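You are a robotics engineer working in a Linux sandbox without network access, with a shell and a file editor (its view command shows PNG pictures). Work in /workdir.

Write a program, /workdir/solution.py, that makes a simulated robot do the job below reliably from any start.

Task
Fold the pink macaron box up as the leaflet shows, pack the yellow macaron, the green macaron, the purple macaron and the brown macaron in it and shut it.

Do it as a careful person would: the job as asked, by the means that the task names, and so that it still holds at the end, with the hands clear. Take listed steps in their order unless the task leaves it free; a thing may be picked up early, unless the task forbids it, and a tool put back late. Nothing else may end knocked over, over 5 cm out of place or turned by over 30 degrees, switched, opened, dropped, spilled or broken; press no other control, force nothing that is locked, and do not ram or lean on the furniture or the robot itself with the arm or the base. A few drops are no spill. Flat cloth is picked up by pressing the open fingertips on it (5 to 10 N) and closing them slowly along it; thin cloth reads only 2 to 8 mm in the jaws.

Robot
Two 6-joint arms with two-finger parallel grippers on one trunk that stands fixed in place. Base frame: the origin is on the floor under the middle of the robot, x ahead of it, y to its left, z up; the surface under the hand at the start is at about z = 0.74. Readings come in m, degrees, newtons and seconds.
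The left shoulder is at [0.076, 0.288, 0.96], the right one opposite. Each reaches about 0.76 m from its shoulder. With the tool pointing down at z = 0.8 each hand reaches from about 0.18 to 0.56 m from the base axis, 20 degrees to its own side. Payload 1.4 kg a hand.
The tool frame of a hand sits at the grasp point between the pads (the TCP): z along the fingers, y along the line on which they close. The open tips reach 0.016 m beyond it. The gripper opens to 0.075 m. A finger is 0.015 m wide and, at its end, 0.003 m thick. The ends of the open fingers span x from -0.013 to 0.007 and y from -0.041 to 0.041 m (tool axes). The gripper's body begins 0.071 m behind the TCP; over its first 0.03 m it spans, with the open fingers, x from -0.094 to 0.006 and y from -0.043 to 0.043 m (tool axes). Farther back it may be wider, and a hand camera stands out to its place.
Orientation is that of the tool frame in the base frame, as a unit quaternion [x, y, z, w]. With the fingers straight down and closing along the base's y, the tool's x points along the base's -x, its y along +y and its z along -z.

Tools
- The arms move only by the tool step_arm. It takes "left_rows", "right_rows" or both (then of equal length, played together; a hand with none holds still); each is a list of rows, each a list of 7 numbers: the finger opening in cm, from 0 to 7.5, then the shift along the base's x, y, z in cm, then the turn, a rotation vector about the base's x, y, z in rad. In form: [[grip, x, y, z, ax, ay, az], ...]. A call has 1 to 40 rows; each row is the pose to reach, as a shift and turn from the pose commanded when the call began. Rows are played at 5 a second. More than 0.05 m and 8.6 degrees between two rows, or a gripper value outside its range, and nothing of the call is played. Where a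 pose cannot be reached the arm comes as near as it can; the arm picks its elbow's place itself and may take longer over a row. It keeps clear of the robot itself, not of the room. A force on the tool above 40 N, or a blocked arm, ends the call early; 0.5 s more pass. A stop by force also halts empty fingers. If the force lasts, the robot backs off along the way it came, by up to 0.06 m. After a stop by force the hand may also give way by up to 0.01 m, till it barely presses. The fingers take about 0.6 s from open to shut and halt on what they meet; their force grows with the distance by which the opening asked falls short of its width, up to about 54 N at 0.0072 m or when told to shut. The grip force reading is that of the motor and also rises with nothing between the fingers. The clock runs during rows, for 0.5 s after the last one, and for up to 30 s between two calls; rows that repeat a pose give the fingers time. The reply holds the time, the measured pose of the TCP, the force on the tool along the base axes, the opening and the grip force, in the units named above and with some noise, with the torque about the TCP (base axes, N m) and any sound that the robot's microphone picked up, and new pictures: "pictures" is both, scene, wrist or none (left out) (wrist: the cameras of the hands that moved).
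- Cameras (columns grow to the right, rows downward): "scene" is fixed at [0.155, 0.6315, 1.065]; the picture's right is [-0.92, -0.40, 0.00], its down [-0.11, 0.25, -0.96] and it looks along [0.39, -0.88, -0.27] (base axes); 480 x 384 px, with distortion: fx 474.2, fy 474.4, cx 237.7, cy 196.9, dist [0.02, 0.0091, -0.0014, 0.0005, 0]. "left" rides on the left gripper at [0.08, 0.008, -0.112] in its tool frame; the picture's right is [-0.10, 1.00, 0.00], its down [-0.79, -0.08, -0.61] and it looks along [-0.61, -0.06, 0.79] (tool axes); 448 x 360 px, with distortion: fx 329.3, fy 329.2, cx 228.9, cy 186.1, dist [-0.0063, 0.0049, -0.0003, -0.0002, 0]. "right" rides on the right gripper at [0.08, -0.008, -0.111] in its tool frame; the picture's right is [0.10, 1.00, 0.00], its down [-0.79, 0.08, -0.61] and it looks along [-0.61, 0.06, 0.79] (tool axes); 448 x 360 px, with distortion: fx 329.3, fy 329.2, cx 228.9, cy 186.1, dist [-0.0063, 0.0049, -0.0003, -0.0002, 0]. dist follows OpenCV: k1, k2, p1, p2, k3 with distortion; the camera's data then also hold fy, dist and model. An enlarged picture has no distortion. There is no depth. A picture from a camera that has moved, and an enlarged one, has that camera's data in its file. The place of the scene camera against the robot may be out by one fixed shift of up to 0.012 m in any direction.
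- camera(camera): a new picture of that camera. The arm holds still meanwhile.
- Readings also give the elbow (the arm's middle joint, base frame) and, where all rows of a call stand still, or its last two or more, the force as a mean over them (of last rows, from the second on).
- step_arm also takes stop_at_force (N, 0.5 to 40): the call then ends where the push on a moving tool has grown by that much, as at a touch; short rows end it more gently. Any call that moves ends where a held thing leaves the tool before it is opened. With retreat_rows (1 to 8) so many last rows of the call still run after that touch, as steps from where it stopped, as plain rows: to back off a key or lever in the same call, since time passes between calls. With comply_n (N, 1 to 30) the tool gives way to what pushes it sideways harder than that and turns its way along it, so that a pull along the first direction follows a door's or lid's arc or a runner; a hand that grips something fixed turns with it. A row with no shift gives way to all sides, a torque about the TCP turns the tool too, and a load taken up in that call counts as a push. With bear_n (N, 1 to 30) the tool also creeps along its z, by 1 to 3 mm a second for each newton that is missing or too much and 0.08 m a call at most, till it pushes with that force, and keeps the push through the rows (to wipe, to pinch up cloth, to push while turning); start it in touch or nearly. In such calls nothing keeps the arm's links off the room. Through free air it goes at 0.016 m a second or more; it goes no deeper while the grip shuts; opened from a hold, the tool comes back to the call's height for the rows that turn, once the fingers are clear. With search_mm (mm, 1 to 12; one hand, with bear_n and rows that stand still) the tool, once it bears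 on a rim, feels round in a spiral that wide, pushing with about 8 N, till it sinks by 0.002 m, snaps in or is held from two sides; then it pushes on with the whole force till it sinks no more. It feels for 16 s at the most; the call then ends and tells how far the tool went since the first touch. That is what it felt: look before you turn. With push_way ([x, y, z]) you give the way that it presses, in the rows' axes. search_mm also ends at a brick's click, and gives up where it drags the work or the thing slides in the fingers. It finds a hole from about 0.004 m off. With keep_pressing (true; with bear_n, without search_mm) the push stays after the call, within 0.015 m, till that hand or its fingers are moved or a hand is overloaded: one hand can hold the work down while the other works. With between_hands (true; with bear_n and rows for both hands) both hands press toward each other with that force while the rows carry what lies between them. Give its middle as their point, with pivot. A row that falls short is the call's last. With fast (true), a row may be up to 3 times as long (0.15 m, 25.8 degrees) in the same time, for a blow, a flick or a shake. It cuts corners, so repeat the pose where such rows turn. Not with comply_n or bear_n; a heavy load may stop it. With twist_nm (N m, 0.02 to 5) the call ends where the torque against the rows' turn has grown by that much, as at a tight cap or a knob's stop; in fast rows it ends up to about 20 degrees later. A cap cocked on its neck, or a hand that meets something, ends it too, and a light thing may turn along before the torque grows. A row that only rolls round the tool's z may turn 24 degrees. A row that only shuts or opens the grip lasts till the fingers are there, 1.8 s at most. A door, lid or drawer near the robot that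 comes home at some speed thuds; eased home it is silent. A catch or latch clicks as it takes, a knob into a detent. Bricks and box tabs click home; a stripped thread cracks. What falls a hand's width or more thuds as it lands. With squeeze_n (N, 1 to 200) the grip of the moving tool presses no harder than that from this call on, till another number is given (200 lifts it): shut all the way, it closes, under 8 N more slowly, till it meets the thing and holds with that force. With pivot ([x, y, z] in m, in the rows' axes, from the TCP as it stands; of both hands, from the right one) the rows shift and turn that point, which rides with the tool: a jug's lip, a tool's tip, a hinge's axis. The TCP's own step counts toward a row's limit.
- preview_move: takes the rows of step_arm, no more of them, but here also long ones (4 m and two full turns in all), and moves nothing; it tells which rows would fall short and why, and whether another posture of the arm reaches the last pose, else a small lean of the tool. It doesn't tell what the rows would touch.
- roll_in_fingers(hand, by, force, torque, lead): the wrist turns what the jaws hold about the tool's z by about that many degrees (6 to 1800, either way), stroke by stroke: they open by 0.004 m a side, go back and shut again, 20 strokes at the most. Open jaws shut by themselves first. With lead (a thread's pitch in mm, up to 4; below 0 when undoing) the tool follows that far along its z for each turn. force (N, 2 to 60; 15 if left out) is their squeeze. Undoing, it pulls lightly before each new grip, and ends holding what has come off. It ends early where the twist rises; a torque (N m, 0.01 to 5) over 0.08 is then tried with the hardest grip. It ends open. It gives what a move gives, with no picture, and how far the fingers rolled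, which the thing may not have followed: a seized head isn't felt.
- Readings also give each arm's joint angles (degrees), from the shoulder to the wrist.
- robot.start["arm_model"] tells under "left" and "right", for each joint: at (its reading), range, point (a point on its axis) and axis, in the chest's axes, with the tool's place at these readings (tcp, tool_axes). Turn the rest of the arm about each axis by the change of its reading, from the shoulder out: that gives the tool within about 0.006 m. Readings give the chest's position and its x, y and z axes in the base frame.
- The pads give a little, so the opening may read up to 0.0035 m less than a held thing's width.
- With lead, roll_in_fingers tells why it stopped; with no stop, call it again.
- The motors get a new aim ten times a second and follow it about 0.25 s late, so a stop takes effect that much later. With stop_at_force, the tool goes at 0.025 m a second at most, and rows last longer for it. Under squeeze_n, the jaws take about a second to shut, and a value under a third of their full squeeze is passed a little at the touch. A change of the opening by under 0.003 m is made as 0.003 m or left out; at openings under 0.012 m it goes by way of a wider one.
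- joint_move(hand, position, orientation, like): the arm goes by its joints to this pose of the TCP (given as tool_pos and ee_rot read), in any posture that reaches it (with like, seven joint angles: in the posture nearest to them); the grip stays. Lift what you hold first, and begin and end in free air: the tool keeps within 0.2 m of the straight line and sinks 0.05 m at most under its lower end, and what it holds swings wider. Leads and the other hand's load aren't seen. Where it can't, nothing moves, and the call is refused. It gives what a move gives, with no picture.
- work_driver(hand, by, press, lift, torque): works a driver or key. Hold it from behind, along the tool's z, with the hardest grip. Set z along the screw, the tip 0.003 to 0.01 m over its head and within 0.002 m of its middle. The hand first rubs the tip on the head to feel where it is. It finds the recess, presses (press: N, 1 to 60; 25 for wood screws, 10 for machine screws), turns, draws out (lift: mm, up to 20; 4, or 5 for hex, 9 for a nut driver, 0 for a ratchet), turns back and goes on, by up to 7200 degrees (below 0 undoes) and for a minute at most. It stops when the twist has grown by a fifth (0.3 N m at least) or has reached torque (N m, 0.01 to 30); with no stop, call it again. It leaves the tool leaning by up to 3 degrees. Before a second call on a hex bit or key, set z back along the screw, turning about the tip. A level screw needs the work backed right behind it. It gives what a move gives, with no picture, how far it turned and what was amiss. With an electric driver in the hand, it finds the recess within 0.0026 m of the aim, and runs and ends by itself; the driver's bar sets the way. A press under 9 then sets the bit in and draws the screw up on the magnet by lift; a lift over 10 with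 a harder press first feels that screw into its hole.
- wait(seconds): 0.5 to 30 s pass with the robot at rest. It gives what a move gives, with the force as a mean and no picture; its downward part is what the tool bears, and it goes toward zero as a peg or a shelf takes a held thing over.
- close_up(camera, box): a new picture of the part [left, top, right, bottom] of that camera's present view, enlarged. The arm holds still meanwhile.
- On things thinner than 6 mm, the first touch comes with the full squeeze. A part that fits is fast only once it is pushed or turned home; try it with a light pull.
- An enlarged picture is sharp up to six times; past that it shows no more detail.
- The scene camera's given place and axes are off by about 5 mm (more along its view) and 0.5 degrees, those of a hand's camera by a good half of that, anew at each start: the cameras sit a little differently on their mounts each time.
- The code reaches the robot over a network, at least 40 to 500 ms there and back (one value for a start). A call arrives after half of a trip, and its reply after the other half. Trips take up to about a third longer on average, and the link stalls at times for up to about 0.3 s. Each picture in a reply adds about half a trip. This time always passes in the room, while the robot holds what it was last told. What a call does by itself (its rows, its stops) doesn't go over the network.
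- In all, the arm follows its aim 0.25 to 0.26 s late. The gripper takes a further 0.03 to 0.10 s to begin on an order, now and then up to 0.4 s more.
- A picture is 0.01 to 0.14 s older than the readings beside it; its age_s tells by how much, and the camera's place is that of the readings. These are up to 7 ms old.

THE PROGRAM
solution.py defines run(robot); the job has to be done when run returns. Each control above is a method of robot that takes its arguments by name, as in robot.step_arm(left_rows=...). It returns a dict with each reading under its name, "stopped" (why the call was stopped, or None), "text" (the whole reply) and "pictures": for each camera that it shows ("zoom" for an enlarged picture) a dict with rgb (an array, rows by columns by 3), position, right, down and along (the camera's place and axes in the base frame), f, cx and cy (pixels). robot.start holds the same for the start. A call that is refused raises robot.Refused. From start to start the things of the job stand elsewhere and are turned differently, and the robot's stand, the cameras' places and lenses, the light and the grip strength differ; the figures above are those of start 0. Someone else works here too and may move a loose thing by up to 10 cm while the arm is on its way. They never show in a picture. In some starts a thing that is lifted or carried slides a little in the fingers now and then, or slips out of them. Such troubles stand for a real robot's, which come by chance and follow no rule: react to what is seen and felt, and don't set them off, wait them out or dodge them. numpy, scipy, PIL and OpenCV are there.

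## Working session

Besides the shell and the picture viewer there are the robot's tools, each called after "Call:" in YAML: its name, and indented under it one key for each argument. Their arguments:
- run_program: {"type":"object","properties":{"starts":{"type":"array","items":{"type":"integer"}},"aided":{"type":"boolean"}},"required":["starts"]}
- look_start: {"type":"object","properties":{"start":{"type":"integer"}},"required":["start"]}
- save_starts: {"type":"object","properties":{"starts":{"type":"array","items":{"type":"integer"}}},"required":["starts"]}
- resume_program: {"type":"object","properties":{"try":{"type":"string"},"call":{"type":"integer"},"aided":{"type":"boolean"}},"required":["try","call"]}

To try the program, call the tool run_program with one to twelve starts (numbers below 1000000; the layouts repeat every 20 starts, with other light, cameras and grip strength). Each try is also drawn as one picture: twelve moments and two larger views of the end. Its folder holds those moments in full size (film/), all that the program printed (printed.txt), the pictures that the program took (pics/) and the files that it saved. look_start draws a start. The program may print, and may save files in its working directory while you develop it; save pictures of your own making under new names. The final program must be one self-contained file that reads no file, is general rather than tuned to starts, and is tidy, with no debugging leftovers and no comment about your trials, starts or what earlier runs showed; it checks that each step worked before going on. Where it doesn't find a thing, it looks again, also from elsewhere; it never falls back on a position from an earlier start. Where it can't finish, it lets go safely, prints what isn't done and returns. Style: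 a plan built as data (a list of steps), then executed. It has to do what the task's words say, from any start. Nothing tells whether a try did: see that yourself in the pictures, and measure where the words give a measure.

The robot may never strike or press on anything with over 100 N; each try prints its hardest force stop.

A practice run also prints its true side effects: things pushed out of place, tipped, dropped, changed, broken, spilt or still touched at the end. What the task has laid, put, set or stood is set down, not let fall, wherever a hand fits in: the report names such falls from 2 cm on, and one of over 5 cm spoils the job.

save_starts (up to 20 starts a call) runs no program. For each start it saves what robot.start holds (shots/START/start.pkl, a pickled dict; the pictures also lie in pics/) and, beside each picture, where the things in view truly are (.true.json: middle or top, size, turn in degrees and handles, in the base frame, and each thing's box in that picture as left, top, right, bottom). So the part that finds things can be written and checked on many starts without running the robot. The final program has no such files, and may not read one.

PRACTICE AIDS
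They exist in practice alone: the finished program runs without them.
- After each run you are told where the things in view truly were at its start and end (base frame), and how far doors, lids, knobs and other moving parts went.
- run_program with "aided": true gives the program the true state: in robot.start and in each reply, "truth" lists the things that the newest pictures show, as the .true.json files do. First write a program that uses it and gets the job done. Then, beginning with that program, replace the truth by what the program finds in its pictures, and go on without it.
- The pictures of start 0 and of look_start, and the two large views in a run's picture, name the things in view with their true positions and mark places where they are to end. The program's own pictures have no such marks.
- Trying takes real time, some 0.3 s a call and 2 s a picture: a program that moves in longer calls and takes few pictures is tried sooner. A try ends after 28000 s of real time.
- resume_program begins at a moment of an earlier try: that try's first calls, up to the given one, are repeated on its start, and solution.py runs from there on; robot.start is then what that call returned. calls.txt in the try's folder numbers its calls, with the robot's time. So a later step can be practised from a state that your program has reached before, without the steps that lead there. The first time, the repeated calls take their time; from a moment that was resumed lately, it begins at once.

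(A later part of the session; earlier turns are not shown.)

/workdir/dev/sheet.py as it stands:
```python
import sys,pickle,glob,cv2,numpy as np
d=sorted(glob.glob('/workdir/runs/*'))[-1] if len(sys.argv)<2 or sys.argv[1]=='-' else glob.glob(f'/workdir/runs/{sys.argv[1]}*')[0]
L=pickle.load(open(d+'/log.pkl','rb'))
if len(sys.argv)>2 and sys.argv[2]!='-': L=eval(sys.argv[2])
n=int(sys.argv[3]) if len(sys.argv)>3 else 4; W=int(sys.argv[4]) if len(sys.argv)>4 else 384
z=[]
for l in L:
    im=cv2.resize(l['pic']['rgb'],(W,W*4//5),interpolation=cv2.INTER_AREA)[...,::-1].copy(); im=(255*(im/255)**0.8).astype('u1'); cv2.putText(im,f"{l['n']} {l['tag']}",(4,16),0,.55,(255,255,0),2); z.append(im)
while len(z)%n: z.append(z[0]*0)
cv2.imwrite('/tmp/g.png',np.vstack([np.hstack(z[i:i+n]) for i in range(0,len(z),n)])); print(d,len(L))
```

```bash
cd /workdir; cat src/f_lid.py src/g_pack.py src/y_plan.py; ls src; cat t/mk.py
```

```text
# ---------------------------------------------------------------- the back wall and the lid

END_ON = np.array([[-1., 0, 0], [0, 0, 1], [0, 1, 0]])
BEHIND, OVER_RAISED, OVER_FLAT = (-50, 320, 215, 0, 0, 25), (-50, 185, 215, -35, 5, 8), (-30, 290, 130, -90, 10, 20)
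LID_CHOICES = grid(dict(back=(0, 48), lid=(0, 30)), 6)


def tipped(angle):
    """The box's frame when it is tipped forward over its front edge."""
    origin, axes = about(78 * Y, turn(-angle * X))
    return origin + min(angle, 3) * Z, axes


def wall_grip(tilt, opening=0, z=20):
    return *compose(tipped(tilt), (vec(0, 73, z), DOWN)), opening


def on_panel(name, angles, u, v, opening, tilt=0, roll=0, up=0):
    """A stop with the fingers on both faces of a panel, pointing toward the box."""
    return *compose(panel_frames(angles, tipped(tilt))[name], (vec(u, v, 1.5 + up), END_ON @ turn(roll * Z))), opening


def under_lid(back, lid, slope, along=15, gap=0, force=0, tilt=0):
    """A stop with the shut fingers, at this slope, against the lid's outer face."""
    place, axes = compose(panel_frames(dict(back=back, lid=lid), tipped(tilt))['lid'], (vec(0, -124.7 - along, -2.5 - gap), np.eye(3)))
    return place, turn(-20 * cos_sin(slope)[0] * Z) @ lean(0, 0, slope - 90), 0, force * axes[:, 2]


def inspect_lid(job, *scans):
    job.park(job.right, BEHIND)
    job.inspect(job.right, OVER_RAISED, *scans)
    job.park(job.right, BEHIND)


def take_box(job, z=20):
    """Takes the double front wall in the left hand."""
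    if job.carrying:
        return
    job.inspect(job.left, ACROSS)
    job.move(job.left, (vec(0, 73, 85), DOWN, 36))
    job.move(job.left, wall_grip(0, 36, z), wall_grip(0, 0, z), step=15, hold=4, squeeze_n=35)
    job.carrying = True
    if not 4 < job.left.width < 14:
        raise Trouble('the front wall is not in the fingers')


def carry_box(job, y, yaw=0, z=20, x=340):
    job.move(job.left, wall_grip(3, 0, z))
    job.believe(x=np.clip(x, job.plate - 215, job.plate - 112), y=y, yaw=yaw)
    job.move(job.left, wall_grip(3, 0, z), wall_grip(0, 0, z), step=15)


def release_box(job):
    place = job.left.aimed()
    job.move(job.left, (place, None, 26), hold=2, squeeze_n=200)
    job.carrying = False
    job.rise(job.left)


def raise_back(job):
    """Tips the box forward, gets a finger under the back wall's top and folds the wall up as the box comes down."""
    left, right = job.arms
    job.park(right, BEHIND)
    take_box(job)
    carry_box(job, 20)
    job.move(right, (vec(0, -360, 130), lean(0, 0, -30), 0), (vec(0, -350, 60), lean(0, 0, -55)))
    job.move(left, *map(wall_grip, (3, 14, 28, 42)))
    job.move(right, under_lid(0, 0, 20, 100, 80, tilt=42), under_lid(0, 0, 14, gap=15, tilt=42))
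    way = ((0, 3, 14, 42), (8, 8, 14, 31), (18, 10, 14, 20), (28, 10, 14, 10), (40, 10, 15, -2))
    job.move_both({right: [under_lid(back, lid, slope, force=min(back / 4, 3.5), tilt=tilt) for back, lid, slope, tilt in way],
                   left: [wall_grip(tilt) for *_, tilt in way]}, step=50, angle=12)
    job.move(right, *(under_lid(back, 10, slope, force=3.8) for back, slope in ((55, 20), (72, 28), (90, 35))), step=6)
    job.move_both({right: [under_lid(72, 10, 28), under_lid(55, 10, 20), under_lid(42, 10, 15), under_lid(36, 10, 15, 50, 22)],
                   left: [wall_grip(0)]}, step=8)
    job.believe(back=36, lid=10)
    job.move(right, under_lid(36, 10, 20, 100, 65), under_lid(36, 10, 30, 200, 70), under_lid(36, 10, 35, 240, 0))
    inspect_lid(job, LID_CHOICES)


def bend_wing(job, side):
    """Takes a wing of the raised lid between the fingers and rolls it round its crease."""
    arm, s, name = job.right, SIDES[side], f'{side} wing'
    take_box(job)
    tilt, roll, first = (0, 0, 0) if side == 'far' else (12, -180, 45)
    carry_box(job, *((90, 0) if side == 'far' else (100, -10)))
    job.move(job.left, wall_grip(tilt))

    def wing(angle, v=-232, opening=0):
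        return on_panel(name, {**job.box, name: angle}, 86 * s, v, opening, tilt, roll)

    def beyond(u, roll):
        return on_panel('lid', job.box, u, -345, 70, tilt, roll)

    way = [beyond(0, 0)] + ([] if side == 'far' else [beyond(0, -45), beyond(-40, -90)])
    job.move(arm, *way)
    job.move(arm, wing(first, -335, 70), wing(first, opening=70), wing(first), step=20, hold=3)
    job.move(arm, *map(wing, range(130, first, -10)[::-1]))
    job.move(arm, *map(wing, range(120, 69, -10)), wing(70, opening=20), wing(70, -335, 20), step=15)
    job.move(arm, *way[::-1][:2])
    job.move(job.left, wall_grip(0))
    job.believe(**{name: 68})
    inspect_lid(job, grid({name: (0, 90)}))


def bend_flap(job):
    """Takes the tuck flap between the fingers and bends it over while laying the lid down."""
    arm = job.right
    take_box(job)
    carry_box(job, 60, x=320)
    back, lid = job.angle('back'), job.angle('lid')

    def flap(angle, lowered=1, opening=0, v=-278):
        return on_panel('flap', dict(back=back + (4 - back) * lowered, lid=lid * (1 - lowered), flap=angle), -20, v, opening)

    job.move(arm, flap(0, 0, 70, -345))
    job.move(arm, flap(0, 0, 70), flap(0, 0), step=15, hold=3)
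    job.move(arm, *(flap(7 * k, k / 10) for k in range(1, 11)), *map(flap, range(75, 131, 5)))
    job.move(arm, *map(flap, range(120, 69, -10)), flap(70, 1, 30), flap(70, 1, 30, -330))
    job.believe(back=16, lid=4, flap=67)
    inspect_lid(job, grid(dict(back=(0, 36), lid=(0, 12)), 6), grid(dict(flap=(0, 90))))


def pin_lid(job):
    """Presses the lid flat on the table with the left hand, which lifts the box's front a little."""
    arm = job.left
    if job.carrying:
        release_box(job)
    job.park(job.right, OVER_FLAT)
    job.move(arm, (vec(-12, -120, 110), lean(0, -12, 28), 0), (vec(-12, -163, 45),))
    job.move(arm, (vec(-12, -163, 14),), step=5)
    job.holder = arm
    job.move(arm, (vec(-12, -163, job.touch(arm, vec(-12, -163, 7))), None, None, -24 * Z))
    job.believe(back=7, lid=0)
    job.observe([job.right], TRAY_TILTS)


TRAY_TILTS = [dict(roll=angle, back=angle, z=76.5 * cos_sin(angle)[1]) for angle in (0, 3, 6, 9, 12)]


def press_wing(job, side):
    """Folds a wing flat on the pinned lid, so that it springs back to upright only."""
    arm, s, name = job.right, SIDES[side], f'{side} wing'
    if job.holder is None:
        pin_lid(job)
    crease = Crease(67.2 * s, -220, (s, 0))
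    arm.tip = vec(7, -37.5 * s, 16)
    job.move(arm, (crease.point(30, 75), lean(90, 7 * s, -30), 75), (crease.point(30, 28),))
    job.track(arm, [crease.behind(angle, 31, force) for angle, force in
                    ((70, 0), (90, 2.5), (110, 4.5), (130, 6), (145, 7), (158, 8), (168, 10), (174, 13))])
    job.move(arm, *(crease.behind(angle, 33) for angle in (165, 145, 120, 95)), (crease.point(12, 76),), step=8)
    job.believe(**{name: 96})
    job.inspect(arm, OVER_FLAT, TRAY_TILTS, grid({name: (0, 110)}))


def unpin_lid(job):
    job.park(job.right, BEHIND)
    place = job.left.aimed()
    job.move(job.left, (place,), (place + 3 * Z,), (place + vec(0, 15, 40),), (vec(0, -100, 110),), step=12)
    job.holder = None
    job.believe(back=14, lid=3)
    job.park(job.left, ACROSS)
    job.observe(job.arms, grid(dict(back=(0, 36), lid=(0, 12)), 6))


def shut_lid(job):
    """Pushes the lid down with one hand while a leaning finger of the other guides the flap in behind the front wall."""
    left, right = job.arms

    def horn(angle, out=0, force=0):
        c, s = cos_sin(angle)
        opening = 9.8 * c + 21.2 * s + 2.5
        return vec(0, 78 - opening / 2 * c + out * s, 30 + opening / 2 * s + out * c), lean(0, 0, angle), opening, -force * Y

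    def lid(angle, slope, force=0, forward=0, back=90, gap=0):
        place, axes, opening, push = under_lid(back, angle, slope, 48, gap, force)
        return place, axes, opening, push + forward * Y

    job.park_away(right)
    take_box(job, 30)
    carry_box(job, 70, z=30)
    job.park(right, BEHIND)
    job.move(right, under_lid(36, 10, 35, 240, 0), under_lid(36, 10, 30, 200, 70), under_lid(36, 10, 20, 100, 65))
    job.move(right, lid(10, 15, back=36, gap=12), step=15)
    job.move(right, lid(10, 15, back=38), lid(13, 20, 1.5, back=55), lid(16, 28, 2.5, back=72), lid(19, 35, 3, back=88), step=6)
    job.move(right, lid(26, 40, 4.5), step=4)
    job.move(left, *(horn(angle, force=2) for angle in (0, 12, 25, 38, 50)), angle=4)
    job.move(right, lid(42, 48, 4.5), lid(55, 54, 4.5), lid(68, 58, 5), step=3)
    for leaning, angle, force, forward in ((40, 68, 6, 0), (30, 68, 7, 1), (20, 70, 8, 1), (16, 76, 10, 1), (20, 80, 11, 1)):
        job.move_both({left: [horn(leaning)], right: [lid(angle, 60, force, forward)]}, step=2, angle=3, hold=2)
    job.move_both({left: [horn(28), horn(28, 10), horn(28, 60)], right: [lid(82, 62, 8, 2)]}, step=6, squeeze_n=200)
    job.carrying = False
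    job.move(right, lid(86, 65, 9, 2), lid(90, 65, 12, 2), step=3, hold=3)
    job.move(right, lid(90, 65), lid(90, 65, gap=60), step=3)
    job.believe(back=89, lid=91, flap=87)
    job.park(right, ASIDE)
    job.park(left, ACROSS)
    job.observe(job.arms, grid(dict(back=(50, 90), lid=(40, 90)), 10))


# ---------------------------------------------------------------- the macarons

SLOTS = [vec(u, v, 3) for u in (27, -27) for v in (-30, 26)]
PEEK = (-5, 40, 130, 0, 10, 8)


def in_box(job, place):
    origin, axes = box_frame(job.box)
    return (place - origin) @ axes


def look_inside(job, arm):
    """Notes which macarons lie in the box, and where."""
    job.park(arm, PEEK)
    view, = job.observe([arm])
    job.packed = {}
    for colour in MACARONS:
        for _, place in find_macarons(view, colour, 3):
            if abs(in_box(job, place)[:2]).max() < 55:
                job.packed.setdefault(colour, in_box(job, place))


def seek_macaron(job, colour):
    """Looks for a macaron from both sides."""
    views = []
    for arm in job.arms:
        job.park_away(job.hands.other(arm))
        for yaw in (-15, 20):
            job.park_away(arm, (job.plate - 130, 150, 220, yaw, -10, 20))
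            views.append(job.hands.look(arm))
    place = row_of_macarons(views).get(colour)
    if place is None:
        raise Trouble(f'the {colour} macaron was not seen')
    job.macarons[colour] = place


def hover_over(job, arm, colour, axes):
    """Brings the open fingers just over a macaron, looking again on the way; gives its place."""
    place = job.macarons[colour]
    job.move(arm, (vec(*place[:2], 110) - 40 * X, axes, 70), step=40)
    for height in (70, 36, 36, 36):
        job.move(arm, (place - height * axes[:, 2] + 6.5 * Z,), hold=2)
        found = [seen for _, seen in find_macarons(job.hands.look(arm), colour) if np.linalg.norm(seen - place) < 130]
        if not found:
            break
        moved, place = np.linalg.norm(found[0] - place), found[0]
        if height == 36 and moved < 5:
            return place
        if moved > 15:
            job.rise(arm, 70)
    del job.macarons[colour]
    raise Trouble(f'the {colour} macaron is not where it was')


def pack_macaron(job, colour):
    """Takes a macaron gently by its rim and sets it down in the freest corner of the box."""
    if colour not in job.macarons:
        seek_macaron(job, colour)
    place = job.macarons[colour]
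    if job.carrying or in_box(job, place)[1] < -75:
        job.park_away(job.right)
        take_box(job)
        carry_box(job, min(min(place[1] for place in job.macarons.values()) + 50, 60))
        release_box(job)
    arm = job.left if place[1] + job.box['y'] > -20 else job.right
    job.park_away(job.hands.other(arm))
    look_inside(job, arm)
    if colour in job.packed:
        return
    leaning = np.interp(np.linalg.norm((place - arm.chain.points[0])[:2]), [460, 600], [19, 36])
    job.use(WORLD)
    place = hover_over(job, arm, colour, lean(0, -leaning))
    job.steer(arm, place + 30 * Z)
    job.steer(arm, place + 6.5 * Z)
    job.move(arm, (None, None, 0), hold=8, squeeze_n=3)
    del job.macarons[colour]
    if not 38 < arm.width < 52:
        job.move(arm, (None, None, 70), squeeze_n=200)
        raise Trouble(f'the {colour} macaron is not in the fingers')
    opening = arm.width + 8
    job.move(arm, (vec(*place[:2], 62),), step=12, hold=0)
    job.believe()
    slot = max(SLOTS, key=lambda slot: min([50] + [np.linalg.norm(slot - other) for other in job.packed.values()]) // 10)
    job.move(arm, (vec(*slot[:2], 62), lean(0, -max(leaning - 14, 16))), step=20)
    job.steer(arm, slot + 40 * Z)
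    job.steer(arm, slot + 8.5 * Z)
    job.move(arm, (None, None, opening), hold=3)
    job.move(arm, (vec(*slot[:2], 60),), step=10)
    job.move(arm, (None, None, 75), squeeze_n=200)
    look_inside(job, arm)


# ---------------------------------------------------------------- the plan

Step = namedtuple('Step', 'name action arguments done tries')


def stands(creases, low, high=180):
    """A check that these creases together are folded so far."""
    return lambda job: low <= job.angle(*creases) <= high


def latched(job):
    return 'click' in job.hands.heard and 255 < job.angle(*FRONT) < 285


def holds(colour):
    return lambda job: colour in job.packed


def build_plan():
    plan = [Step('find the blank and the macarons', survey, (), lambda job: bool(job.box), 3)]
    plan += [Step(f'fold the {side} side up', fold_side, (side,), stands([side], 75), 4) for side in SIDES]
    plan += [Step(f'fold the {side} {end} ear in', fold_ear, (side, end), stands([f'{side} {end} ear'], 65), 3)
             for side, end in (('near', 'back'), ('far', 'back'), ('far', 'front'), ('near', 'front'))]
    plan += [Step('raise the front wall', raise_front, (), stands(FRONT, 35), 4),
             Step('crease the top of the front wall', crease_ridge, (), stands(['ridge', 'inner'], 42), 2)]
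    plan += [Step(f'set the {side} side upright', square_side, (side,), stands([side], 85), 2) for side in SIDES]
    plan += [Step('roll the inner wall into its slots', roll_front, (), latched, 4),
             Step('seat the front wall', seat_front, (), stands(FRONT, 255, 285), 1),
             Step('raise the back wall', raise_back, (), stands(['back'], 26), 3)]
    plan += [Step(f'bend the {side} wing of the lid', bend_wing, (side,), stands([f'{side} wing'], 50), 3) for side in SIDES]
    plan += [Step('bend the tuck flap', bend_flap, (), stands(['flap'], 55), 2)]
    plan += [Step(f'crease the {side} wing', press_wing, (side,), stands([f'{side} wing'], 88), 3) for side in SIDES]
    plan += [Step('let the lid go', unpin_lid, (), stands(FRONT, 255, 285), 1),
             Step('raise the back wall again', raise_back, (), stands(['back'], 26), 3)]
    plan += [Step(f'pack the {colour} macaron', pack_macaron, (colour,), holds(colour), 4) for colour in MACARONS]
    plan += [Step('shut the lid', shut_lid, (), lambda job: job.angle('back') > 82 and job.angle('back', 'lid') > 175, 1)]
    return plan


def perform(job, step):
    """Tries a step till its check holds; says whether it does."""
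    for _ in range(step.tries):
        try:
            step.action(job, *step.arguments)
        except (Trouble, job.hands.robot.Refused) as trouble:
            print(f'{step.name}: {trouble}')
            return False
        if step.done(job):
            return True
    return False


def run(robot):
    job, plan = Job(robot), build_plan()
    for number, step in enumerate(plan):
        if not perform(job, step):
            print('Not done: ' + '; '.join(step.name for step in plan[number:]))
            return
    print('The box is folded, packed and shut.')
a_core.py
b_vision.py
c_calibration.py
d_job.py
e_tray.py
f_lid.py
g_pack.py
y_plan.py
"mk.py [res=RUN_START:step] [last=N] [trust=1] [film=cam,u,v,z,size,fn,fn..] [final=1]"
import sys,glob,pickle
o=dict(a.split('=') for a in sys.argv[1:]); src=''.join(open(f).read() for f in sorted(glob.glob('/workdir/src/*.py')))
if not o.get('final'):
    st=s0=None
    if 'res' in o:
        r,i=o['res'].split(':'); d=f'/workdir/runs/{r}/'; z=pickle.load(open(d+'states.pkl','rb'))[int(i)]; st=pickle.dumps(z); print('resume',r,'call',z['n'])
        s0=pickle.load(open(d+'log.pkl','rb'))['start']; s0={k:v for k,v in s0.items() if k not in('text','truth')}; s0['pictures']={c:{k:v for k,v in p.items() if k!='rgb'} for c,p in s0['pictures'].items()}
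    f=o.get('film'); f=f and f.split(','); f=f and (f[0],[float(x) for x in f[1:4]],float(f[4]),f[5:])
    src+=open('/workdir/t/harness.py').read()+f"STATE={st!r}\nSTART0=_pk.loads({pickle.dumps(s0)!r})\nLAST={o.get('last')}\nTRUST={o.get('trust',0)}\nFILM={f!r}\n"+(open(o['extra']).read() if 'extra' in o else '')
open('/workdir/solution.py','w').write(src)
```

```bash
cd /workdir; cat src/b_vision.py src/c_calibration.py
```

```text
# ---------------------------------------------------------------- the card

class Panel:
    """A flat part of the card, with the crease that joins it to its parent."""

    def __init__(self, parent, crease, outward, corners, cut):
        self.parent, self.crease, self.axis = parent, vec(*crease, 1.5), vec(outward[1], -outward[0], 0)
        self.corners = np.c_[np.array(corners, float), np.full(len(corners), 1.5)]
        sides = np.roll(self.corners, -1, 0) - self.corners
        lengths = np.linalg.norm(sides, axis=1)
        self.normals = cross(sides, Z) / lengths[:, None]
        self.normals *= np.sign(self.normals[0] @ (self.corners[0] - self.corners.mean(0)))
        self.reach = (self.normals * self.corners).sum(1)
        marks = [(i, along) for i, length in enumerate(lengths) if length > 9
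                 for along in np.linspace(3, length - 3, max(2, int(length / 4))) / length]
        self.marks = np.array([self.corners[i] + along * sides[i] for i, along in marks])
        self.mark_normals = self.normals[[i for i, _ in marks]]
        self.mark_cut = np.array([cut[i] == 'x' for i, _ in marks])


def card_panels():
    """The blank; 'x' marks an edge that is cut, '-' one that is creased."""
    def band(width, v, end_width, end_v):
        return [(-width, v), (width, v), (end_width, end_v), (-end_width, end_v)]
    panels = {
        'floor': Panel(None, (0, 0), (0, 1), band(71.5, -76.5, 71.5, 76.5), '----'),
        'front': Panel('floor', (0, 76.5), (0, 1), band(71.5, 76.5, 71.5, 124.6), '-x-x'),
        'ridge': Panel('front', (0, 124.6), (0, 1), band(68, 124.6, 68, 131.4), '----'),
        'inner': Panel('ridge', (0, 131.4), (0, 1), band(68, 131.4, 64.5, 176), '-x-x'),
        'back': Panel('floor', (0, -76.5), (0, -1), band(71.5, -76.5, 71.5, -124.7), '-x-x'),
        'lid': Panel('back', (0, -124.7), (0, -1), band(67.3, -124.7, 67.3, -267.8), '----'),
        'flap': Panel('lid', (0, -267.8), (0, -1), band(61.5, -267.8, 50.5, -307.5), '-xxx')}
    for side, s in (('far', 1), ('near', -1)):
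        def flipped(corners, t=1):
            return [(s * u, t * v) for u, v in corners]
        panels[side] = Panel('floor', (s * 71.5, 0), (s, 0),
                             flipped([(71.5, -73), (119.5, -73), (119.5, 73), (71.5, 73)]), '-x--')
        for end, t in (('front', 1), ('back', -1)):
            panels[f'{side} {end} ear'] = Panel(side, (0, t * 73), (0, t), flipped(
                [(74.5, 73), (118, 73), (118, 113), (107, 131), (74.5, 131)], t), '-xxxx')
        panels[f'{side} wing'] = Panel('lid', (s * 67.2, 0), (s, 0), flipped(
            [(67.3, -132.5), (79, -137.5), (90, -147), (99, -160), (106, -175), (106, -246), (67.3, -262)]), 'xxxxxx-')
        panels[f'{side} tab'] = Panel('inner', (0, 176), (0, 1), flipped(
            [(22, 176), (55, 176), (54, 179), (23, 179)]), '--x-')
    return panels


PANELS = card_panels()


def box_frame(state):
    """A state holds the box's x, y and yaw, the angle of each crease, and z, roll and pitch where it is lifted."""
    return (vec(state['x'], state['y'], state.get('z', 0)),
            turn(state['yaw'] * Z) @ turn([state.get('roll', 0), state.get('pitch', 0), 0]))


def panel_frames(state, frame=WORLD):
    frames = {None: frame}
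    for name, panel in PANELS.items():
        frames[name] = frames[panel.parent]
        if state.get(name):
            frames[name] = compose(frames[name], about(panel.crease, turn(state[name] * panel.axis)))
    del frames[None]
    return frames


# ---------------------------------------------------------------- seeing

PINK = vec(1, -1.55, .55)


def white_of(pictures):
    """The table's colour in these pictures of one camera."""
    pixels = np.vstack([cv2.GaussianBlur(p['rgb'].astype('f4'), (0, 0), 1.5)[::4, ::4].reshape(-1, 3) for p in pictures])
    light = pixels.mean(1)
    bright = (pixels.max(1) < 250) & (light > .6 * np.percentile(light, 95))
    colours = pixels[bright] / light[bright, None]
    pink = colours @ PINK
    return np.median(colours[abs(pink - np.percentile(pink, 15)) < .05], 0)


class View:
    """A picture of a hand's camera, with the camera's true place."""
    SHRINK = 4

    def __init__(self, arm, picture):
        self.arm, self.picture = arm, picture
        self.q = arm.chain.solve(*compose(camera_frame(picture), inverse(arm.mount)), picture['q'])
        self.torques = arm.chain.gravity(self.q)
        self.renew()
        rgb = cv2.GaussianBlur(picture['rgb'].astype('f4'), (0, 0), .6) / arm.white
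        self.light, self.pink = rgb.mean(2), rgb @ PINK
        smooth = cv2.GaussianBlur(rgb, (0, 0), .9)
        self.colour = smooth / (smooth.mean(2, keepdims=True) + 5)
        red, green, blue = self.colour.transpose(2, 0, 1)
        self.card = (self.colour @ PINK > .2) & (red > blue + .08) & (blue > green - .06)
        self.level = np.percentile(np.where(self.card, self.light / .7, self.light), 88)
        self.dark = (self.light < .42 * self.level) & ~self.card
        votes = np.where(self.card, 1, np.where(self.dark, 0, -1)).astype('f4')
        self.votes = cv2.resize(votes, None, fx=1 / self.SHRINK, fy=1 / self.SHRINK, interpolation=cv2.INTER_AREA)

    def renew(self):
        self.camera = self.camera_with(self.arm.errors)

    def camera_with(self, errors):
        return compose(self.arm.tool(self.q, errors, self.torques), self.arm.lens(errors))

    def pixels(self, points):
        """Pixels of points given in the camera's frame."""
        lens = self.picture
        flat = np.clip(points[..., :2] / np.maximum(points[..., 2:], 10), -3, 3)
        x, y = flat[..., 0], flat[..., 1]
        k1, k2, p1, p2, _ = lens.get('dist', np.zeros(5))
        r = np.minimum(x * x + y * y, 1.5)
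        gain = 1 + r * (k1 + r * k2)
        return np.stack([lens['cx'] + lens['f'] * (x * gain + 2 * p1 * x * y + p2 * (r + 2 * x * x)),
                         lens['cy'] + lens.get('fy', lens['f']) * (y * gain + p1 * (r + 2 * y * y) + 2 * p2 * x * y)], -1)

    def project(self, points):
        return self.pixels((points - self.camera[0]) @ self.camera[1])

    def ground(self, pixels, height):
        """The points at this height that the pixels show."""
        lens = self.picture
        rays = np.c_[(pixels - (lens['cx'], lens['cy'])) / lens['f'], np.ones(len(pixels))] @ self.camera[1].T
        return self.camera[0] + rays * (height - self.camera[0][2]) / rays[:, 2:]

    def cover(self, corners):
        """A small mask of the card, from the corners of all its panels in the world."""
        points = np.round(((self.project(corners) + .5) / self.SHRINK - .5) * 8).astype('i4')
        mask = np.zeros(self.votes.shape, 'u1')
        for polygon in CORNER_SLICES:
            cv2.fillConvexPoly(mask, points[polygon], 1, shift=3)
        return mask

    def outline(self, frames, wanted=PANELS):
        """The marks of the card where pink has to end in this picture: panel, point on it, pixel, outward normal."""
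        eye = self.camera[0]
        names, local, points, outward, beyond, bare = [], [], [], [], [], []
        for name in wanted:
            panel, (origin, axes) = PANELS[name], frames[name]
            marks = panel.marks + 1.5 * np.sign((eye - origin) @ axes[:, 2] - 1.5) * Z
            world, normals = marks @ axes.T + origin, panel.mark_normals @ axes.T
            here = self.project(world)
            along = self.project(world + cross(normals, axes[:, 2])) - here
            across = along[:, ::-1] * (1, -1) / (np.linalg.norm(along, axis=1)[:, None] + 1e-9)
            spread = ((self.project(world + normals) - here) * across).sum(1)
            across *= np.sign(spread)[:, None]
            edge = ((self.project((2 * panel.marks - marks) @ axes.T + origin) - here) * across).sum(1)
            keep = (abs(spread) > .2) & ((world - eye) @ self.camera[1][:, 2] > 30)
            names += [name] * keep.sum()
            local.append(marks[keep])
            points.append(world[keep])
            outward.append(across[keep])
            beyond.append((here + 4 * across)[keep])
            bare.append((panel.mark_cut & (edge > 2))[keep])
        names, (local, points, outward, beyond, bare) = np.array(names), map(np.concatenate, (local, points, outward, beyond, bare))
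        pixels = self.project(points)
        rays = np.c_[(beyond - (self.picture['cx'], self.picture['cy'])) / self.picture['f'], np.ones(len(beyond))] @ self.camera[1].T
        keep = ((pixels > 3) & (pixels < vec(*self.light.shape[::-1]) - 4)).all(1)
        for name, (origin, axes) in frames.items():
            panel, start = PANELS[name], (eye - origin) @ axes
            for towards, margin in ((points - eye, 1.5), (rays, .5)):
                towards = towards @ axes
                share = (1.5 - start[2]) / (towards[:, 2] + 1e-9)
                hit = (share > 0) & ((start + towards * share[:, None]) @ panel.normals.T < panel.reach + margin).all(1)
                keep &= ~(hit & (names != name) & (share < .985 if margin > 1 else ~bare))
        return names[keep], local[keep], pixels[keep], outward[keep]

    def edges(self, pixels, normals, reach):
        """Where the pink ends along each normal, whether it does so, and whether something dark hides the place."""
        steps = np.arange(-reach - 3, reach + 3.01, .5)
        line = pixels[:, None] + normals[:, None] * steps[:, None]
        pink, light, card, dark = (map_coordinates(image, [line[..., 1], line[..., 0]], order=1, mode='nearest')
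                                   for image in (self.pink, self.light, self.card * 1., self.dark * 1.))
        drop = (pink[:, 3:-9] - pink[:, 9:-3]) * card[:, 1:-11]
        best = np.argmax(drop * (1 - .4 * abs(steps[6:-6]) / reach), 1)
        window = np.arange(len(pixels))[:, None], best[:, None] + np.arange(13)
        high, low = pink[window][:, :4].mean(1), pink[window][:, 8:].min(1)
        share = np.clip((pink[window][:, 2:11] - low[:, None]) / np.maximum(high - low, 1)[:, None], 0, 1)
        offsets = steps[best + 2] + (np.minimum.accumulate(share, 1).sum(1) - .5) * .5
        found = (high > 8) & (low < .5 * high) & (card[window][:, 1] > .5) & (light[window][:, 9:].max(1) > .7 * light[window][:, 1])
        middle = len(steps) // 2
        return pixels + normals * offsets[:, None], found, dark[:, middle + 2:middle + 7].min(1) > .5


CORNER_ENDS = np.cumsum([0] + [len(panel.corners) for panel in PANELS.values()])
CORNER_SLICES = [slice(a, b) for a, b in zip(CORNER_ENDS, CORNER_ENDS[1:])]


def corners_of(state):
    """The corners of all panels in the box's frame."""
    return np.vstack([PANELS[name].corners @ axes.T + origin for name, (origin, axes) in panel_frames(state).items()])


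def overlap(views, state, corners=None):
    """How well the card in this state covers the pink of the views, and nothing else."""
    origin, axes = box_frame(state)
    corners = (corners_of(state) if corners is None else corners) @ axes.T + origin
    return sum(float((view.cover(corners) * view.votes).sum()) for view in views)


def search(views, state, reach, swing):
    """The place within reach and swing of the state's at which the card covers the pink best."""
    corners = corners_of(state)
    for step, turn_step, count, turn_count in ((20, 9, round(reach / 20), round(swing / 9)), (8, 4, 2, 2), (3, 1.5, 2, 2)):
        span, turns = range(-count, count + 1), range(-turn_count, turn_count + 1)
        state = max((dict(state, x=state['x'] + i * step, y=state['y'] + j * step, yaw=state['yaw'] + k * turn_step)
                     for i in span for j in span for k in turns), key=lambda s: overlap(views, s, corners))
    return state


class Fit:
    """The state that puts the card's edges on those of the views.

    `spreads` names the parts of the state that may change, and by about how much.
    `matched` gives for each panel how many of its marks lie on an edge, and how many ought to.
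    """

    def __init__(self, views, state, spreads, reaches=(10, 5, 3)):
        keys, scale = list(spreads), vec(*spreads.values())
        first, change = vec(*(state.get(key, 0) for key in keys)), np.zeros(len(keys))

        def state_at(change):
            return dict(state, **dict(zip(keys, first + change * scale)))

        def misses(change):
            now = state_at(change)
            frames = panel_frames(now, box_frame(now))
            return np.concatenate([((view.project(local @ frames[name][1].T + frames[name][0]) - edges) * normals).sum(1)
                                   for view, name, local, edges, normals in pairs] + [change])

        for reach in reaches:
            pairs, self.matched = [], {name: np.zeros(2) for name in PANELS}
            frames = panel_frames(state_at(change), box_frame(state_at(change)))
            for view in views:
                names, local, pixels, normals = view.outline(frames)
                edges, found, hidden = view.edges(pixels, normals, reach)
                close = found & (np.linalg.norm(edges - pixels, axis=1) < 2)
                for name in np.unique(names):
                    own = names == name
                    self.matched[name] += (own & close).sum(), (own & (close | ~hidden)).sum()
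                    pairs.append((view, name, local[own & found], edges[own & found], normals[own & found]))
            soft = max(.6, reach / 5)
            for _ in range(3):
                miss = misses(change)
                jacobian = np.transpose([misses(change + 1e-3 * step) - miss for step in np.eye(len(keys))]) / 1e-3
                weights = np.r_[1 / (1 + (miss[:-len(keys)] / soft) ** 2) / 3, np.ones(len(keys))]
                self.information = jacobian.T @ (jacobian * weights[:, None])
                change = change - np.linalg.solve(self.information, jacobian.T @ (miss * weights))
        self.state = state_at(change)
        self.doubt = dict(zip(keys, np.sqrt(np.diag(np.linalg.inv(self.information))) * scale))
        self.information = (self.information - np.eye(len(keys))) / np.outer(scale, scale)
        self.count, expected = sum(self.matched.values())
        self.share = self.count / max(expected, 1)


def grid(ranges, step=5):
    """All ways in which creases can stand within their ranges."""
    return [dict(zip(ranges, angles)) for angles in product(*(range(low, high + 1, step) for low, high in ranges.values()))]


def scan(views, state, choices):
    """The state with that choice of crease angles which suits the views best."""
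    moved = []
    for name, panel in PANELS.items():
        moved += [name] * (name in choices[0] or panel.parent in moved)

    def score(trial):
        total = overlap(views, trial) / 4
        for view in views:
            names, _, pixels, normals = view.outline(panel_frames(trial, box_frame(trial)), moved)
            edges, found, hidden = view.edges(pixels, normals, 3)
            total += np.where(found, 1 - np.linalg.norm(edges - pixels, axis=1) / 4, -.3 * ~hidden).sum()
        return total
    return max((dict(state, **choice) for choice in choices), key=score)


# ---------------------------------------------------------------- the macarons

MACARON_COLOURS = dict(yellow=(1.25, 1.14, .61), green=(1.01, 1.18, .81), purple=(.99, .84, 1.17), brown=(1.24, .96, .8))
OTHER_COLOURS = [(1, 1, 1), (1.19, .88, .93), (1.3, .84, .86)]
MACARON_SHAPE = np.array([(radius * np.cos(a), radius * np.sin(a), z) for a in np.linspace(0, 2 * np.pi, 16, endpoint=False)
                          for radius, z in ((19, 0), (23, 4), (23, 18), (14, 23))])
PLATE_TOP = 6.


def find_macarons(view, colour, height=PLATE_TOP):
    """Where macarons of this colour stand at this height in the view: a list of (score, place), the best first."""
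    shades = view.colour / (view.colour.mean(2, keepdims=True) + 1e-3)
    distances = np.linalg.norm(shades[..., None, :] - vec(*MACARON_COLOURS.values(), *OTHER_COLOURS), axis=3)
    own = (distances.argmin(2) == list(MACARON_COLOURS).index(colour)) & (distances.min(2) < .25) & (view.light > .13 * view.level)
    own = cv2.morphologyEx(cv2.medianBlur(own.astype('u1'), 5), cv2.MORPH_CLOSE, np.ones((5, 5)))

    def score(place):
        inside = np.zeros(own.shape, 'u1')
        cv2.fillConvexPoly(inside, cv2.convexHull((view.project(MACARON_SHAPE + place) * 8).astype('i4')), 1, shift=3)
        around = cv2.dilate(inside, np.ones((13, 13))) > inside
        inside = inside > 0
        return (own[inside].sum() - 1. * (inside & (own == 0) & ~view.dark).sum() - own[around].sum()) / max(inside.sum(), 300)

    found = []
    _, _, sizes, centres = cv2.connectedComponentsWithStats(own)
    for size, centre in zip(sizes[1:, 4], centres[1:]):
        place = view.ground(centre[None], height + 12)[0] - 12 * Z
        depth = (place - view.camera[0]) @ view.camera[1][:, 2]
        if 80 < depth < 600 and 450 < size * (depth / view.picture['f']) ** 2 < 2800:
            for step in (5, 5, 2, 2, 1):
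                place = max((place + step * vec(i, j, 0) for i in (0, -1, 1) for j in (0, -1, 1)), key=score)
            found.append((score(place), place))
    return sorted((entry for entry in found if entry[0] > .45), key=lambda entry: -entry[0])


# ---------------------------------------------------------------- the arms' errors

POSE_SPREADS = dict(x=25, y=25, z=20, roll=6, pitch=6, yaw=6)
POSE_NOISE = vec(.3, .3, .3, .08, .08, .08)


class Sighting:
    """The pose of the flat blank as one view has it."""

    def __init__(self, view, state, reach):
        self.view = view
        view.renew()
        if reach:
            state = search([view], state, reach, reach / 5)
        fit = Fit([view], state, POSE_SPREADS, (20, 14, 9, 5, 3) if reach else (6, 3, 2))
        self.good = fit.count > 40 and fit.share > .55
        self.frame = box_frame(fit.state)
        spread = np.linalg.inv(fit.information + 1e-4 * np.eye(6)) + np.diag(POSE_NOISE ** 2)
        self.weights = np.linalg.cholesky(np.linalg.inv(spread)).T

    def miss(self, errors, blank):
        origin, axes = compose(self.view.camera, inverse(self.view.camera_with(errors)), blank)
        return self.weights @ np.r_[origin - self.frame[0], np.degrees(log_turn(self.frame[1].T @ axes))]


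class Fingertips:
    """Where an arm's camera sees the ends of its open fingers."""
    ENDS = np.array([[5.2, -39.5, 16], [5.2, 39.5, 16]])

    def __init__(self, views):
        self.view = views[0]
        light = np.sort([view.light / view.level for view in views], 0)[-2]
        self.pixels = np.array([self.apex(light, *np.round(pixel).astype(int) - 16)
                                for pixel in self.expected(self.view.arm.errors)])

    @staticmethod
    def apex(light, left, top):
        window = cv2.resize(light[top:top + 32, left:left + 32], None, fx=4, fy=4, interpolation=cv2.INTER_CUBIC)
        dark = window < (np.median(window[:10]) + np.percentile(window, 3)) / 2
        row = min(np.argmax(dark.sum(1) > 3), 119)
        return left + (dark[row + 8] @ np.arange(128) / max(dark[row + 8].sum(), 1) - 1.5) / 4, top + (row - 1.5) / 4

    def expected(self, errors):
        origin, axes = self.view.arm.lens(errors)
        return self.view.pixels((self.ENDS - origin) @ axes)

    def miss(self, errors, blank):
        return np.r_[(self.expected(errors) - self.pixels).ravel() / .7, 0, 0]


def adjust(sightings, state):
    """Sets the arms' errors so that all sightings show one blank on the table; gives its state and each one's miss."""
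    arms = list(dict.fromkeys(sighting.view.arm for sighting in sightings))

    def misses(x):
        errors, blank = dict(zip(arms, USUAL_ERRORS + ERROR_SPREAD * x[3:].reshape(len(arms), -1))), placed(*x[:3])
        return np.array([sighting.miss(errors[sighting.view.arm], blank) for sighting in sightings])

    def cost(x):
        rows = misses(x)
        return np.r_[x[3:], (rows / (1 + (rows ** 2).mean(1, keepdims=True) / 16) ** .25).ravel()]

    first = [[state['x'], state['y'], state['yaw']]] + [(arm.errors - USUAL_ERRORS) / ERROR_SPREAD for arm in arms]
    x = least_squares(cost, np.concatenate(first), max_nfev=12, ftol=1e-3).x
    for arm, change in zip(arms, x[3:].reshape(len(arms), -1)):
        arm.errors = USUAL_ERRORS + ERROR_SPREAD * change
    return dict(zip(('x', 'y', 'yaw'), x[:3])), np.sqrt((misses(x) ** 2).mean(1))


def calibrate(views):
    """Finds one arm's errors from its views of the flat blank; gives the sightings that agree, and the blank's state."""
    views[0].arm.errors = USUAL_ERRORS.copy()
    for view in views:
        view.renew()
    state = search(views[::3], dict(x=320, y=30, yaw=0), 160, 45)
    sightings = [Fingertips(views)]
    for view in views:
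        sighting = Sighting(view, state, 40 if len(sightings) < 5 else 20)
        if sighting.good:
            sightings.append(sighting)
            state, _ = adjust(sightings, state)
    sightings = sightings[:1] + [sighting for sighting in (Sighting(view, state, 0) for view in views) if sighting.good]
    state, misses = adjust(sightings, state)
    return [sighting for sighting, miss in zip(sightings, misses) if miss < 3.5], state
```

```bash
cd /workdir; cat t/harness.py; cat t/lg; cat t/sheet.py; cd t; python3 mk.py trust=1 res=073_start25:21 film=scene,0,-60,60,480,shut_lid
```

```text
# ======== dev harness
import pickle as _pk, copy as _copy, time as _time, traceback as _tb
np.set_printoptions(precision=1,suppress=True,linewidth=200)
class _D: n=0; shown={}; r=None; truth={}; fresh=set(); pics=[]; obs=[]; states={}; out=None; job=None; macs=[]; film=[]; t=0
_TN={'left side':'far','right side':'near','left front ear':'far front ear','right front ear':'near front ear','left back ear':'far back ear','right back ear':'near back ear','front wall':'front','wall top':'ridge','inner wall':'inner','back wall':'back','lid':'lid','lid flap':'flap','left lid wing':'far wing','right lid wing':'near wing'}
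def _ab(k): return ''.join(w[0] for w in k.split()) if ' ' in k else k[:3]
def _log(*a): print(_D.n,*a,file=_D.out,flush=True)
def _truth(r):
    if r.get('truth') is None: return
    _D.macs=[np.array(t['centre'])*1000-[0,0,740] for t in r['truth'] if t['name']=='macaron']
    for t in r['truth']:
        k=t['name'].replace('pink macaron box','').strip()
        if k in _TN: _D.truth[_TN[k]]=t['now']; _D.fresh.add(_TN[k])
        if t['name']=='pink macaron box': _D.truth.update(x=t['centre'][0]*1000,y=t['centre'][1]*1000,yaw=t['yaw']%360-180,tilt=t['tilt']); _D.fresh|={'x','y','yaw'}
def _tr(full=1): return ' '.join('%s%s%.0f'%(_ab(k),'=' if k in _D.fresh else '~',v) for k,v in _D.truth.items() if abs(v)>.6 and (full or abs(v-_D.shown.get(k,0))>.5))
_call=Hands.call
def _spy(self,control,**kw):
    r=_call(self,control,**kw); _D.n+=1; _D.t=r.get('t',_D.t); _D.r=r if 'left_force' in r else _D.r
    if r.get('pictures'): _truth(r)
    ex=[l for l in r['text'].split('\n') if l and not l.startswith(('t:','left_','right_','chest','left joints','right joints','stops so far'))]
    if ex and control not in('camera','close_up'): _log('   !',' | '.join(ex)[:300])
    return r
Hands.call=_spy
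def _film(hands):
    c=hands.scene; f=hands.left.frame; d=(f[0]+f[1]@vec(*FILM[1])+[0,0,740])/1000-c['position']; z=d@c['along']; u=c['cx']+c['f']*(d@c['right'])/z; v=c['cy']+c['f']*(d@c['down'])/z
    w=min(480,FILM[2]/1000*c['f']/z); h=w*.8; u=np.clip(u,w/2,480-w/2); v=np.clip(v,h/2,384-h/2); _D.fresh=set()
    if FILM[0]=='scene': p=hands.call('close_up',camera='scene',box=[int(x) for x in(u-w/2,v-h/2,u+w/2,v+h/2)])['pictures']['zoom']
    else: p=hands.call('camera',camera=FILM[0])['pictures'][FILM[0]]
    _D.film.append((_D.n,cv2.resize(p['rgb'],(480,384),interpolation=cv2.INTER_AREA))); _log('   film',len(_D.film)-1,_tr(0)); _D.shown=dict(_D.truth)
_mv=Hands.move_both
def _move(self,stops,**kw):
    import sys; f=sys._getframe(1)
    while f.f_code.co_name in('move','move_both'): f=f.f_back
    try: _mv(self,stops,**kw)
    finally:
        for a in stops:
            p,at=a.felt(); _log('  ',f.f_code.co_name,a.name[0],'aim',a.aimed(),'off',(at if a.push.any() else a.at())-a.aimed(),'felt',p.round(),'ff',a.push+0,'w%.1f g%.0f T%.1f'%(a.width,_D.r[a.name+'_grasp_force'],a.torques()[1]))
    if FILM and f.f_code.co_name in FILM[3]: _film(self)
Hands.move_both=_move
_pic=Hands.picture
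def _picture(self,arm):
    p=_pic(self,arm); _D.pics.append(dict(p,arm=arm.name,n=_D.n)); return p
Hands.picture=_picture
_obs=Job.observe
_fi=Fit.__init__
def _fit(self,*a,**k): _fi(self,*a,**k); _D.fit=self
Fit.__init__=_fit
def _observe(self,arms,*a,**kw):
    _D.fresh=set(); before=dict(self.box); k=len(_D.pics); fit=None; t=_time.process_time()
    try: return _obs(self,arms,*a,**kw)
    finally:
        fit=_D.fit; _D.obs.append(dict(n=_D.n,pics=list(range(k,len(_D.pics))),before=before,args=a,kw=kw,after=dict(self.box),truth=dict(_D.truth),fresh=set(_D.fresh),step=_D.step))
        _log('OBS',len(_D.obs)-1,fit and '%d %.2f'%(fit.count,fit.share),' '.join('%s=%.0f%s'%(_ab(k),v,'(%.0f)'%_D.truth[k] if k in _D.fresh else '') for k,v in self.box.items() if k in('x','y','yaw') or abs(v-before.get(k,0))>2.5 or k in _D.fresh and abs(_D.truth[k]-v)>2.5),'%.0fs'%(_time.process_time()-t))
        if TRUST:
            self.believe(**{k:v for k,v in _D.truth.items() if k in _D.fresh and k in PANELS and (k in self.box or abs(v)>2)})
Job.observe=_observe
_fm=find_macarons
def find_macarons(view,colour,*a):
    r=_fm(view,colour,*a)
    if r and _D.job.box: _log('   mac',colour,*['%.2f %s'%(s,p[:2]) for s,p in r[:2]],'true',min(_D.macs,key=lambda m:np.linalg.norm(m-r[0][1]),default=None))
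    return r
_AK=('errors','mount','white','aim','sent','way','push','grip','tip','frame')
def _stash(job,i):
    d={k:v for k,v in vars(job).items() if k not in('hands','left','right','arms','move','move_both','holder')}
    _D.states[i]=_copy.deepcopy(dict(n=_D.n,i=i,job=d,holder=job.holder and job.holder.name,arms={a.name:dict({k:getattr(a,k) for k in _AK},chain=vars(a.chain)) for a in job.arms},truth=_D.truth,scene=job.hands.scene,heard=job.hands.heard))
def _restore(job,st):
    vars(job).update(st['job']); _D.n=st['n']; _D.truth=st['truth']; job.hands.scene=st['scene']; job.hands.heard=st.get('heard','click')
    for a in job.arms: d=dict(st['arms'][a.name]); vars(a.chain).update(d.pop('chain')); vars(a).update(d); a.read(job.hands.robot.start0)
    job.holder={a.name:a for a in job.arms}.get(st['holder'])
def run(robot):
    _D.out=open('log.txt','w'); st=_pk.loads(STATE) if STATE else None; first=0
    class P:
        def __getattr__(s,k): return getattr(robot,k)
    r=P(); r.start0=robot.start
    if st: r.start=dict(START0)
    job=_D.job=Job(r); job.hands.scene={k:v for k,v in r.start['pictures']['scene'].items() if k!='rgb'}; _truth(robot.start)
    if st: _restore(job,st); first=st['i']
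    plan=build_plan(); res=[]
    try:
        for i,step in list(enumerate(plan))[first:LAST]:
            _stash(job,i); _D.step=step.name; _log('==',i,step.name,'t=%.0f'%_D.t); tries=[0]
            def action(*a,step=step): tries[0]+=1; _log('-- try',tries[0]); return step.action(*a)
            ok=perform(job,step._replace(action=action)); res.append('%d%s'%(i,'' if tries[0]==1 else 'x%d'%tries[0]))
            if not ok: print('FAILED',i,step.name); break
        else: _stash(job,i+1)
    except Exception: print(_tb.format_exc()[-700:])
    finally:
        print(' '.join(r for r in res if 'x' in r),'|',_tr()); _log('END',_tr())
        _pk.dump(dict(pics=_D.pics,obs=_D.obs,film=_D.film,start={k:v for k,v in r.start.items()},arms={a.name:{k:getattr(a,k) for k in _AK} for a in job.arms}),open('log.pkl','wb')); _pk.dump(_D.states,open('states.pkl','wb'))
#!/bin/bash
# lg RUN [grep -v pattern]
cut -c1-190 /workdir/runs/$1*/log.txt | grep -v " rise \| park \|try 1\|${2:-zzzz}" | sed 's/\[ */[/g; s/  */ /g; s/\. / /g; s/\.\]/]/g; s/ ff \[0 0 0\]//'
"sheet.py RUN [a:b] [cols]"
from base import *
import cv2
D=pickle.load(open(f'/workdir/runs/{sys.argv[1]}/log.pkl','rb')); F=list(enumerate(D['film']))
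if len(sys.argv)>2: F=eval('F['+sys.argv[2]+']') if ':' in sys.argv[2] else [F[int(i)] for i in sys.argv[2].split(',')]
cols=int(sys.argv[3]) if len(sys.argv)>3 else 4; ims=[]
for i,(n,im) in F:
    im=np.clip(im*1.25,0,255).astype('u1'); cv2.putText(im,str(i),(5,35),0,1.2,(255,255,0),2); ims.append(im)
montage(ims,cols,min(480,1400//cols))
resume 073_start25 call 450
```

Call:
resume_program:
  try: "073_start25"
  call: 450
  aided: true

```text
start 25: the program ran to its end; ended at 1052 s after 118 calls; force stops 0; side effects: none; picture: runs/074_start25/film.png
truly, at the start (base frame, m): pink macaron box middle [0.318, 0.009, 0.741], turned -174.0 degrees; macaron middle [0.544, 0.131, 0.757], turned 87.0 degrees; pink macaron box inside top [0.318, 0.007, 0.743], turned -174.0 degrees; macaron middle [0.539, 0.052, 0.757], turned 127.0 degrees; macaron middle [0.535, -0.028, 0.757], turned 167.0 degrees; macaron middle [0.53, -0.108, 0.757], turned -153.0 degrees; pink macaron box back wall middle [0.327, -0.092, 0.741], turned to -0.0 degrees (shut 90.0, open 0.0); pink macaron box right back ear middle [0.232, -0.1, 0.741], turned to 0.0 degrees (shut 90.0, open 0.0); pink macaron box lid middle [0.336, -0.187, 0.741], turned to 0.0 degrees (shut 90.0, open 0.0); pink macaron box wall top middle [0.305, 0.136, 0.741], turned to -0.0 degrees (shut 90.0, open 0.0); pink macaron box inner wall middle [0.303, 0.163, 0.741], turned to 0.0 degrees (shut 90.0, open 0.0); pink macaron box left back ear middle [0.422, -0.082, 0.741], turned to 0.0 degrees (shut 90.0, open 0.0); pink macaron box front wall middle [0.308, 0.109, 0.741], turned to -0.0 degrees (shut 90.0, open 0.0); pink macaron box right lid wing middle [0.252, -0.198, 0.741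], turned to 0.0 degrees (shut 90.0, open 0.0); pink macaron box right side middle [0.222, -0.001, 0.741], turned to -0.0 degrees (shut 90.0, open 0.0); pink macaron box right front ear middle [0.213, 0.101, 0.741], turned to -0.0 degrees (shut 90.0, open 0.0)
truly, at the end (base frame, m): pink macaron box middle [0.337, -0.056, 0.741], turned 179.0 degrees; macaron middle [0.364, -0.088, 0.754], turned 87.0 degrees; macaron middle [0.363, -0.032, 0.754], turned 127.0 degrees; macaron middle [0.313, -0.028, 0.754], turned -153.0 degrees; pink macaron box left lid wing middle [0.4, -0.224, 0.827], turned to 95.8 degrees (shut 90.0, open 0.0); pink macaron box lid flap middle [0.334, -0.285, 0.87], turned to 66.9 degrees (shut 90.0, open 0.0); pink macaron box lid middle [0.335, -0.231, 0.81], turned to 0.0 degrees (shut 90.0, open 0.0); pink macaron box right lid wing middle [0.27, -0.222, 0.827], turned to 96.7 degrees (shut 90.0, open 0.0); pink macaron box left back ear middle [0.381, -0.131, 0.766], turned to 88.5 degrees (shut 90.0, open 0.0); pink macaron box back wall middle [0.336, -0.153, 0.755], turned to 35.0 degrees (shut 90.0, open 0.0); pink macaron box right back ear middle [0.292, -0.129, 0.765], turned to 90.6 degrees (shut 90.0, open 0.0); pink macaron box left side middle [0.408, -0.057, 0.766], turned to 89.5 degrees (shut 90.0, open 0.0); beaded ring middle [0.33, 0.395, 0.745], turned -90.0 degrees; pink macaron box right side middle [0.266, -0.056, 0.766], turned to 90.8 degrees (shut 90.0, open 0.0); pink macaron box wall top middle [0.338, 0.017, 0.789], turned to 91.1 degrees (shut 90.0, open 0.0); ribbed ring middle [0.425, 0.395, 0.747], turned -90.0 degrees
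truly, parts that move: pink macaron box back wall turns from 90 (shut) to 0 (open) degrees: -0 at the start, -1.4 to 90.5 on the way, 35 at the end; pink macaron box right back ear turns from 90 (shut) to 0 (open) degrees: 0 at the start, 0 to 90.9 on the way, 90.6 at the end; pink macaron box lid turns from 90 (shut) to 0 (open) degrees: 0 at the start, -2.5 to 7.8 on the way, 0 at the end; pink macaron box wall top turns from 90 (shut) to 0 (open) degrees: -0 at the start, -0 to 94.7 on the way, 91.1 at the end; pink macaron box inner wall turns from 90 (shut) to 0 (open) degrees: 0 at the start, 0 to 88.6 on the way, 88.1 at the end; pink macaron box left back ear turns from 90 (shut) to 0 (open) degrees: 0 at the start, 0 to 90.1 on the way, 88.5 at the end; pink macaron box front wall turns from 90 (shut) to 0 (open) degrees: -0 at the start, -0 to 90.5 on the way, 89.4 at the end; pink macaron box right lid wing turns from 90 (shut) to 0 (open) degrees: 0 at the start, 0 to 172 on the way, 96.7 at the end
pack the brown macaron: the brown macaron was not seen
FAILED 24 pack the brown macaron
24x2 | x=337 y=-56 yaw=-1 bac=35 nbe=91 rid=91 inn=88 fbe=88 fro=89 nw=97 nea=91 nfe=90 fla=67 ffe~90 fw=96 far=90
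```

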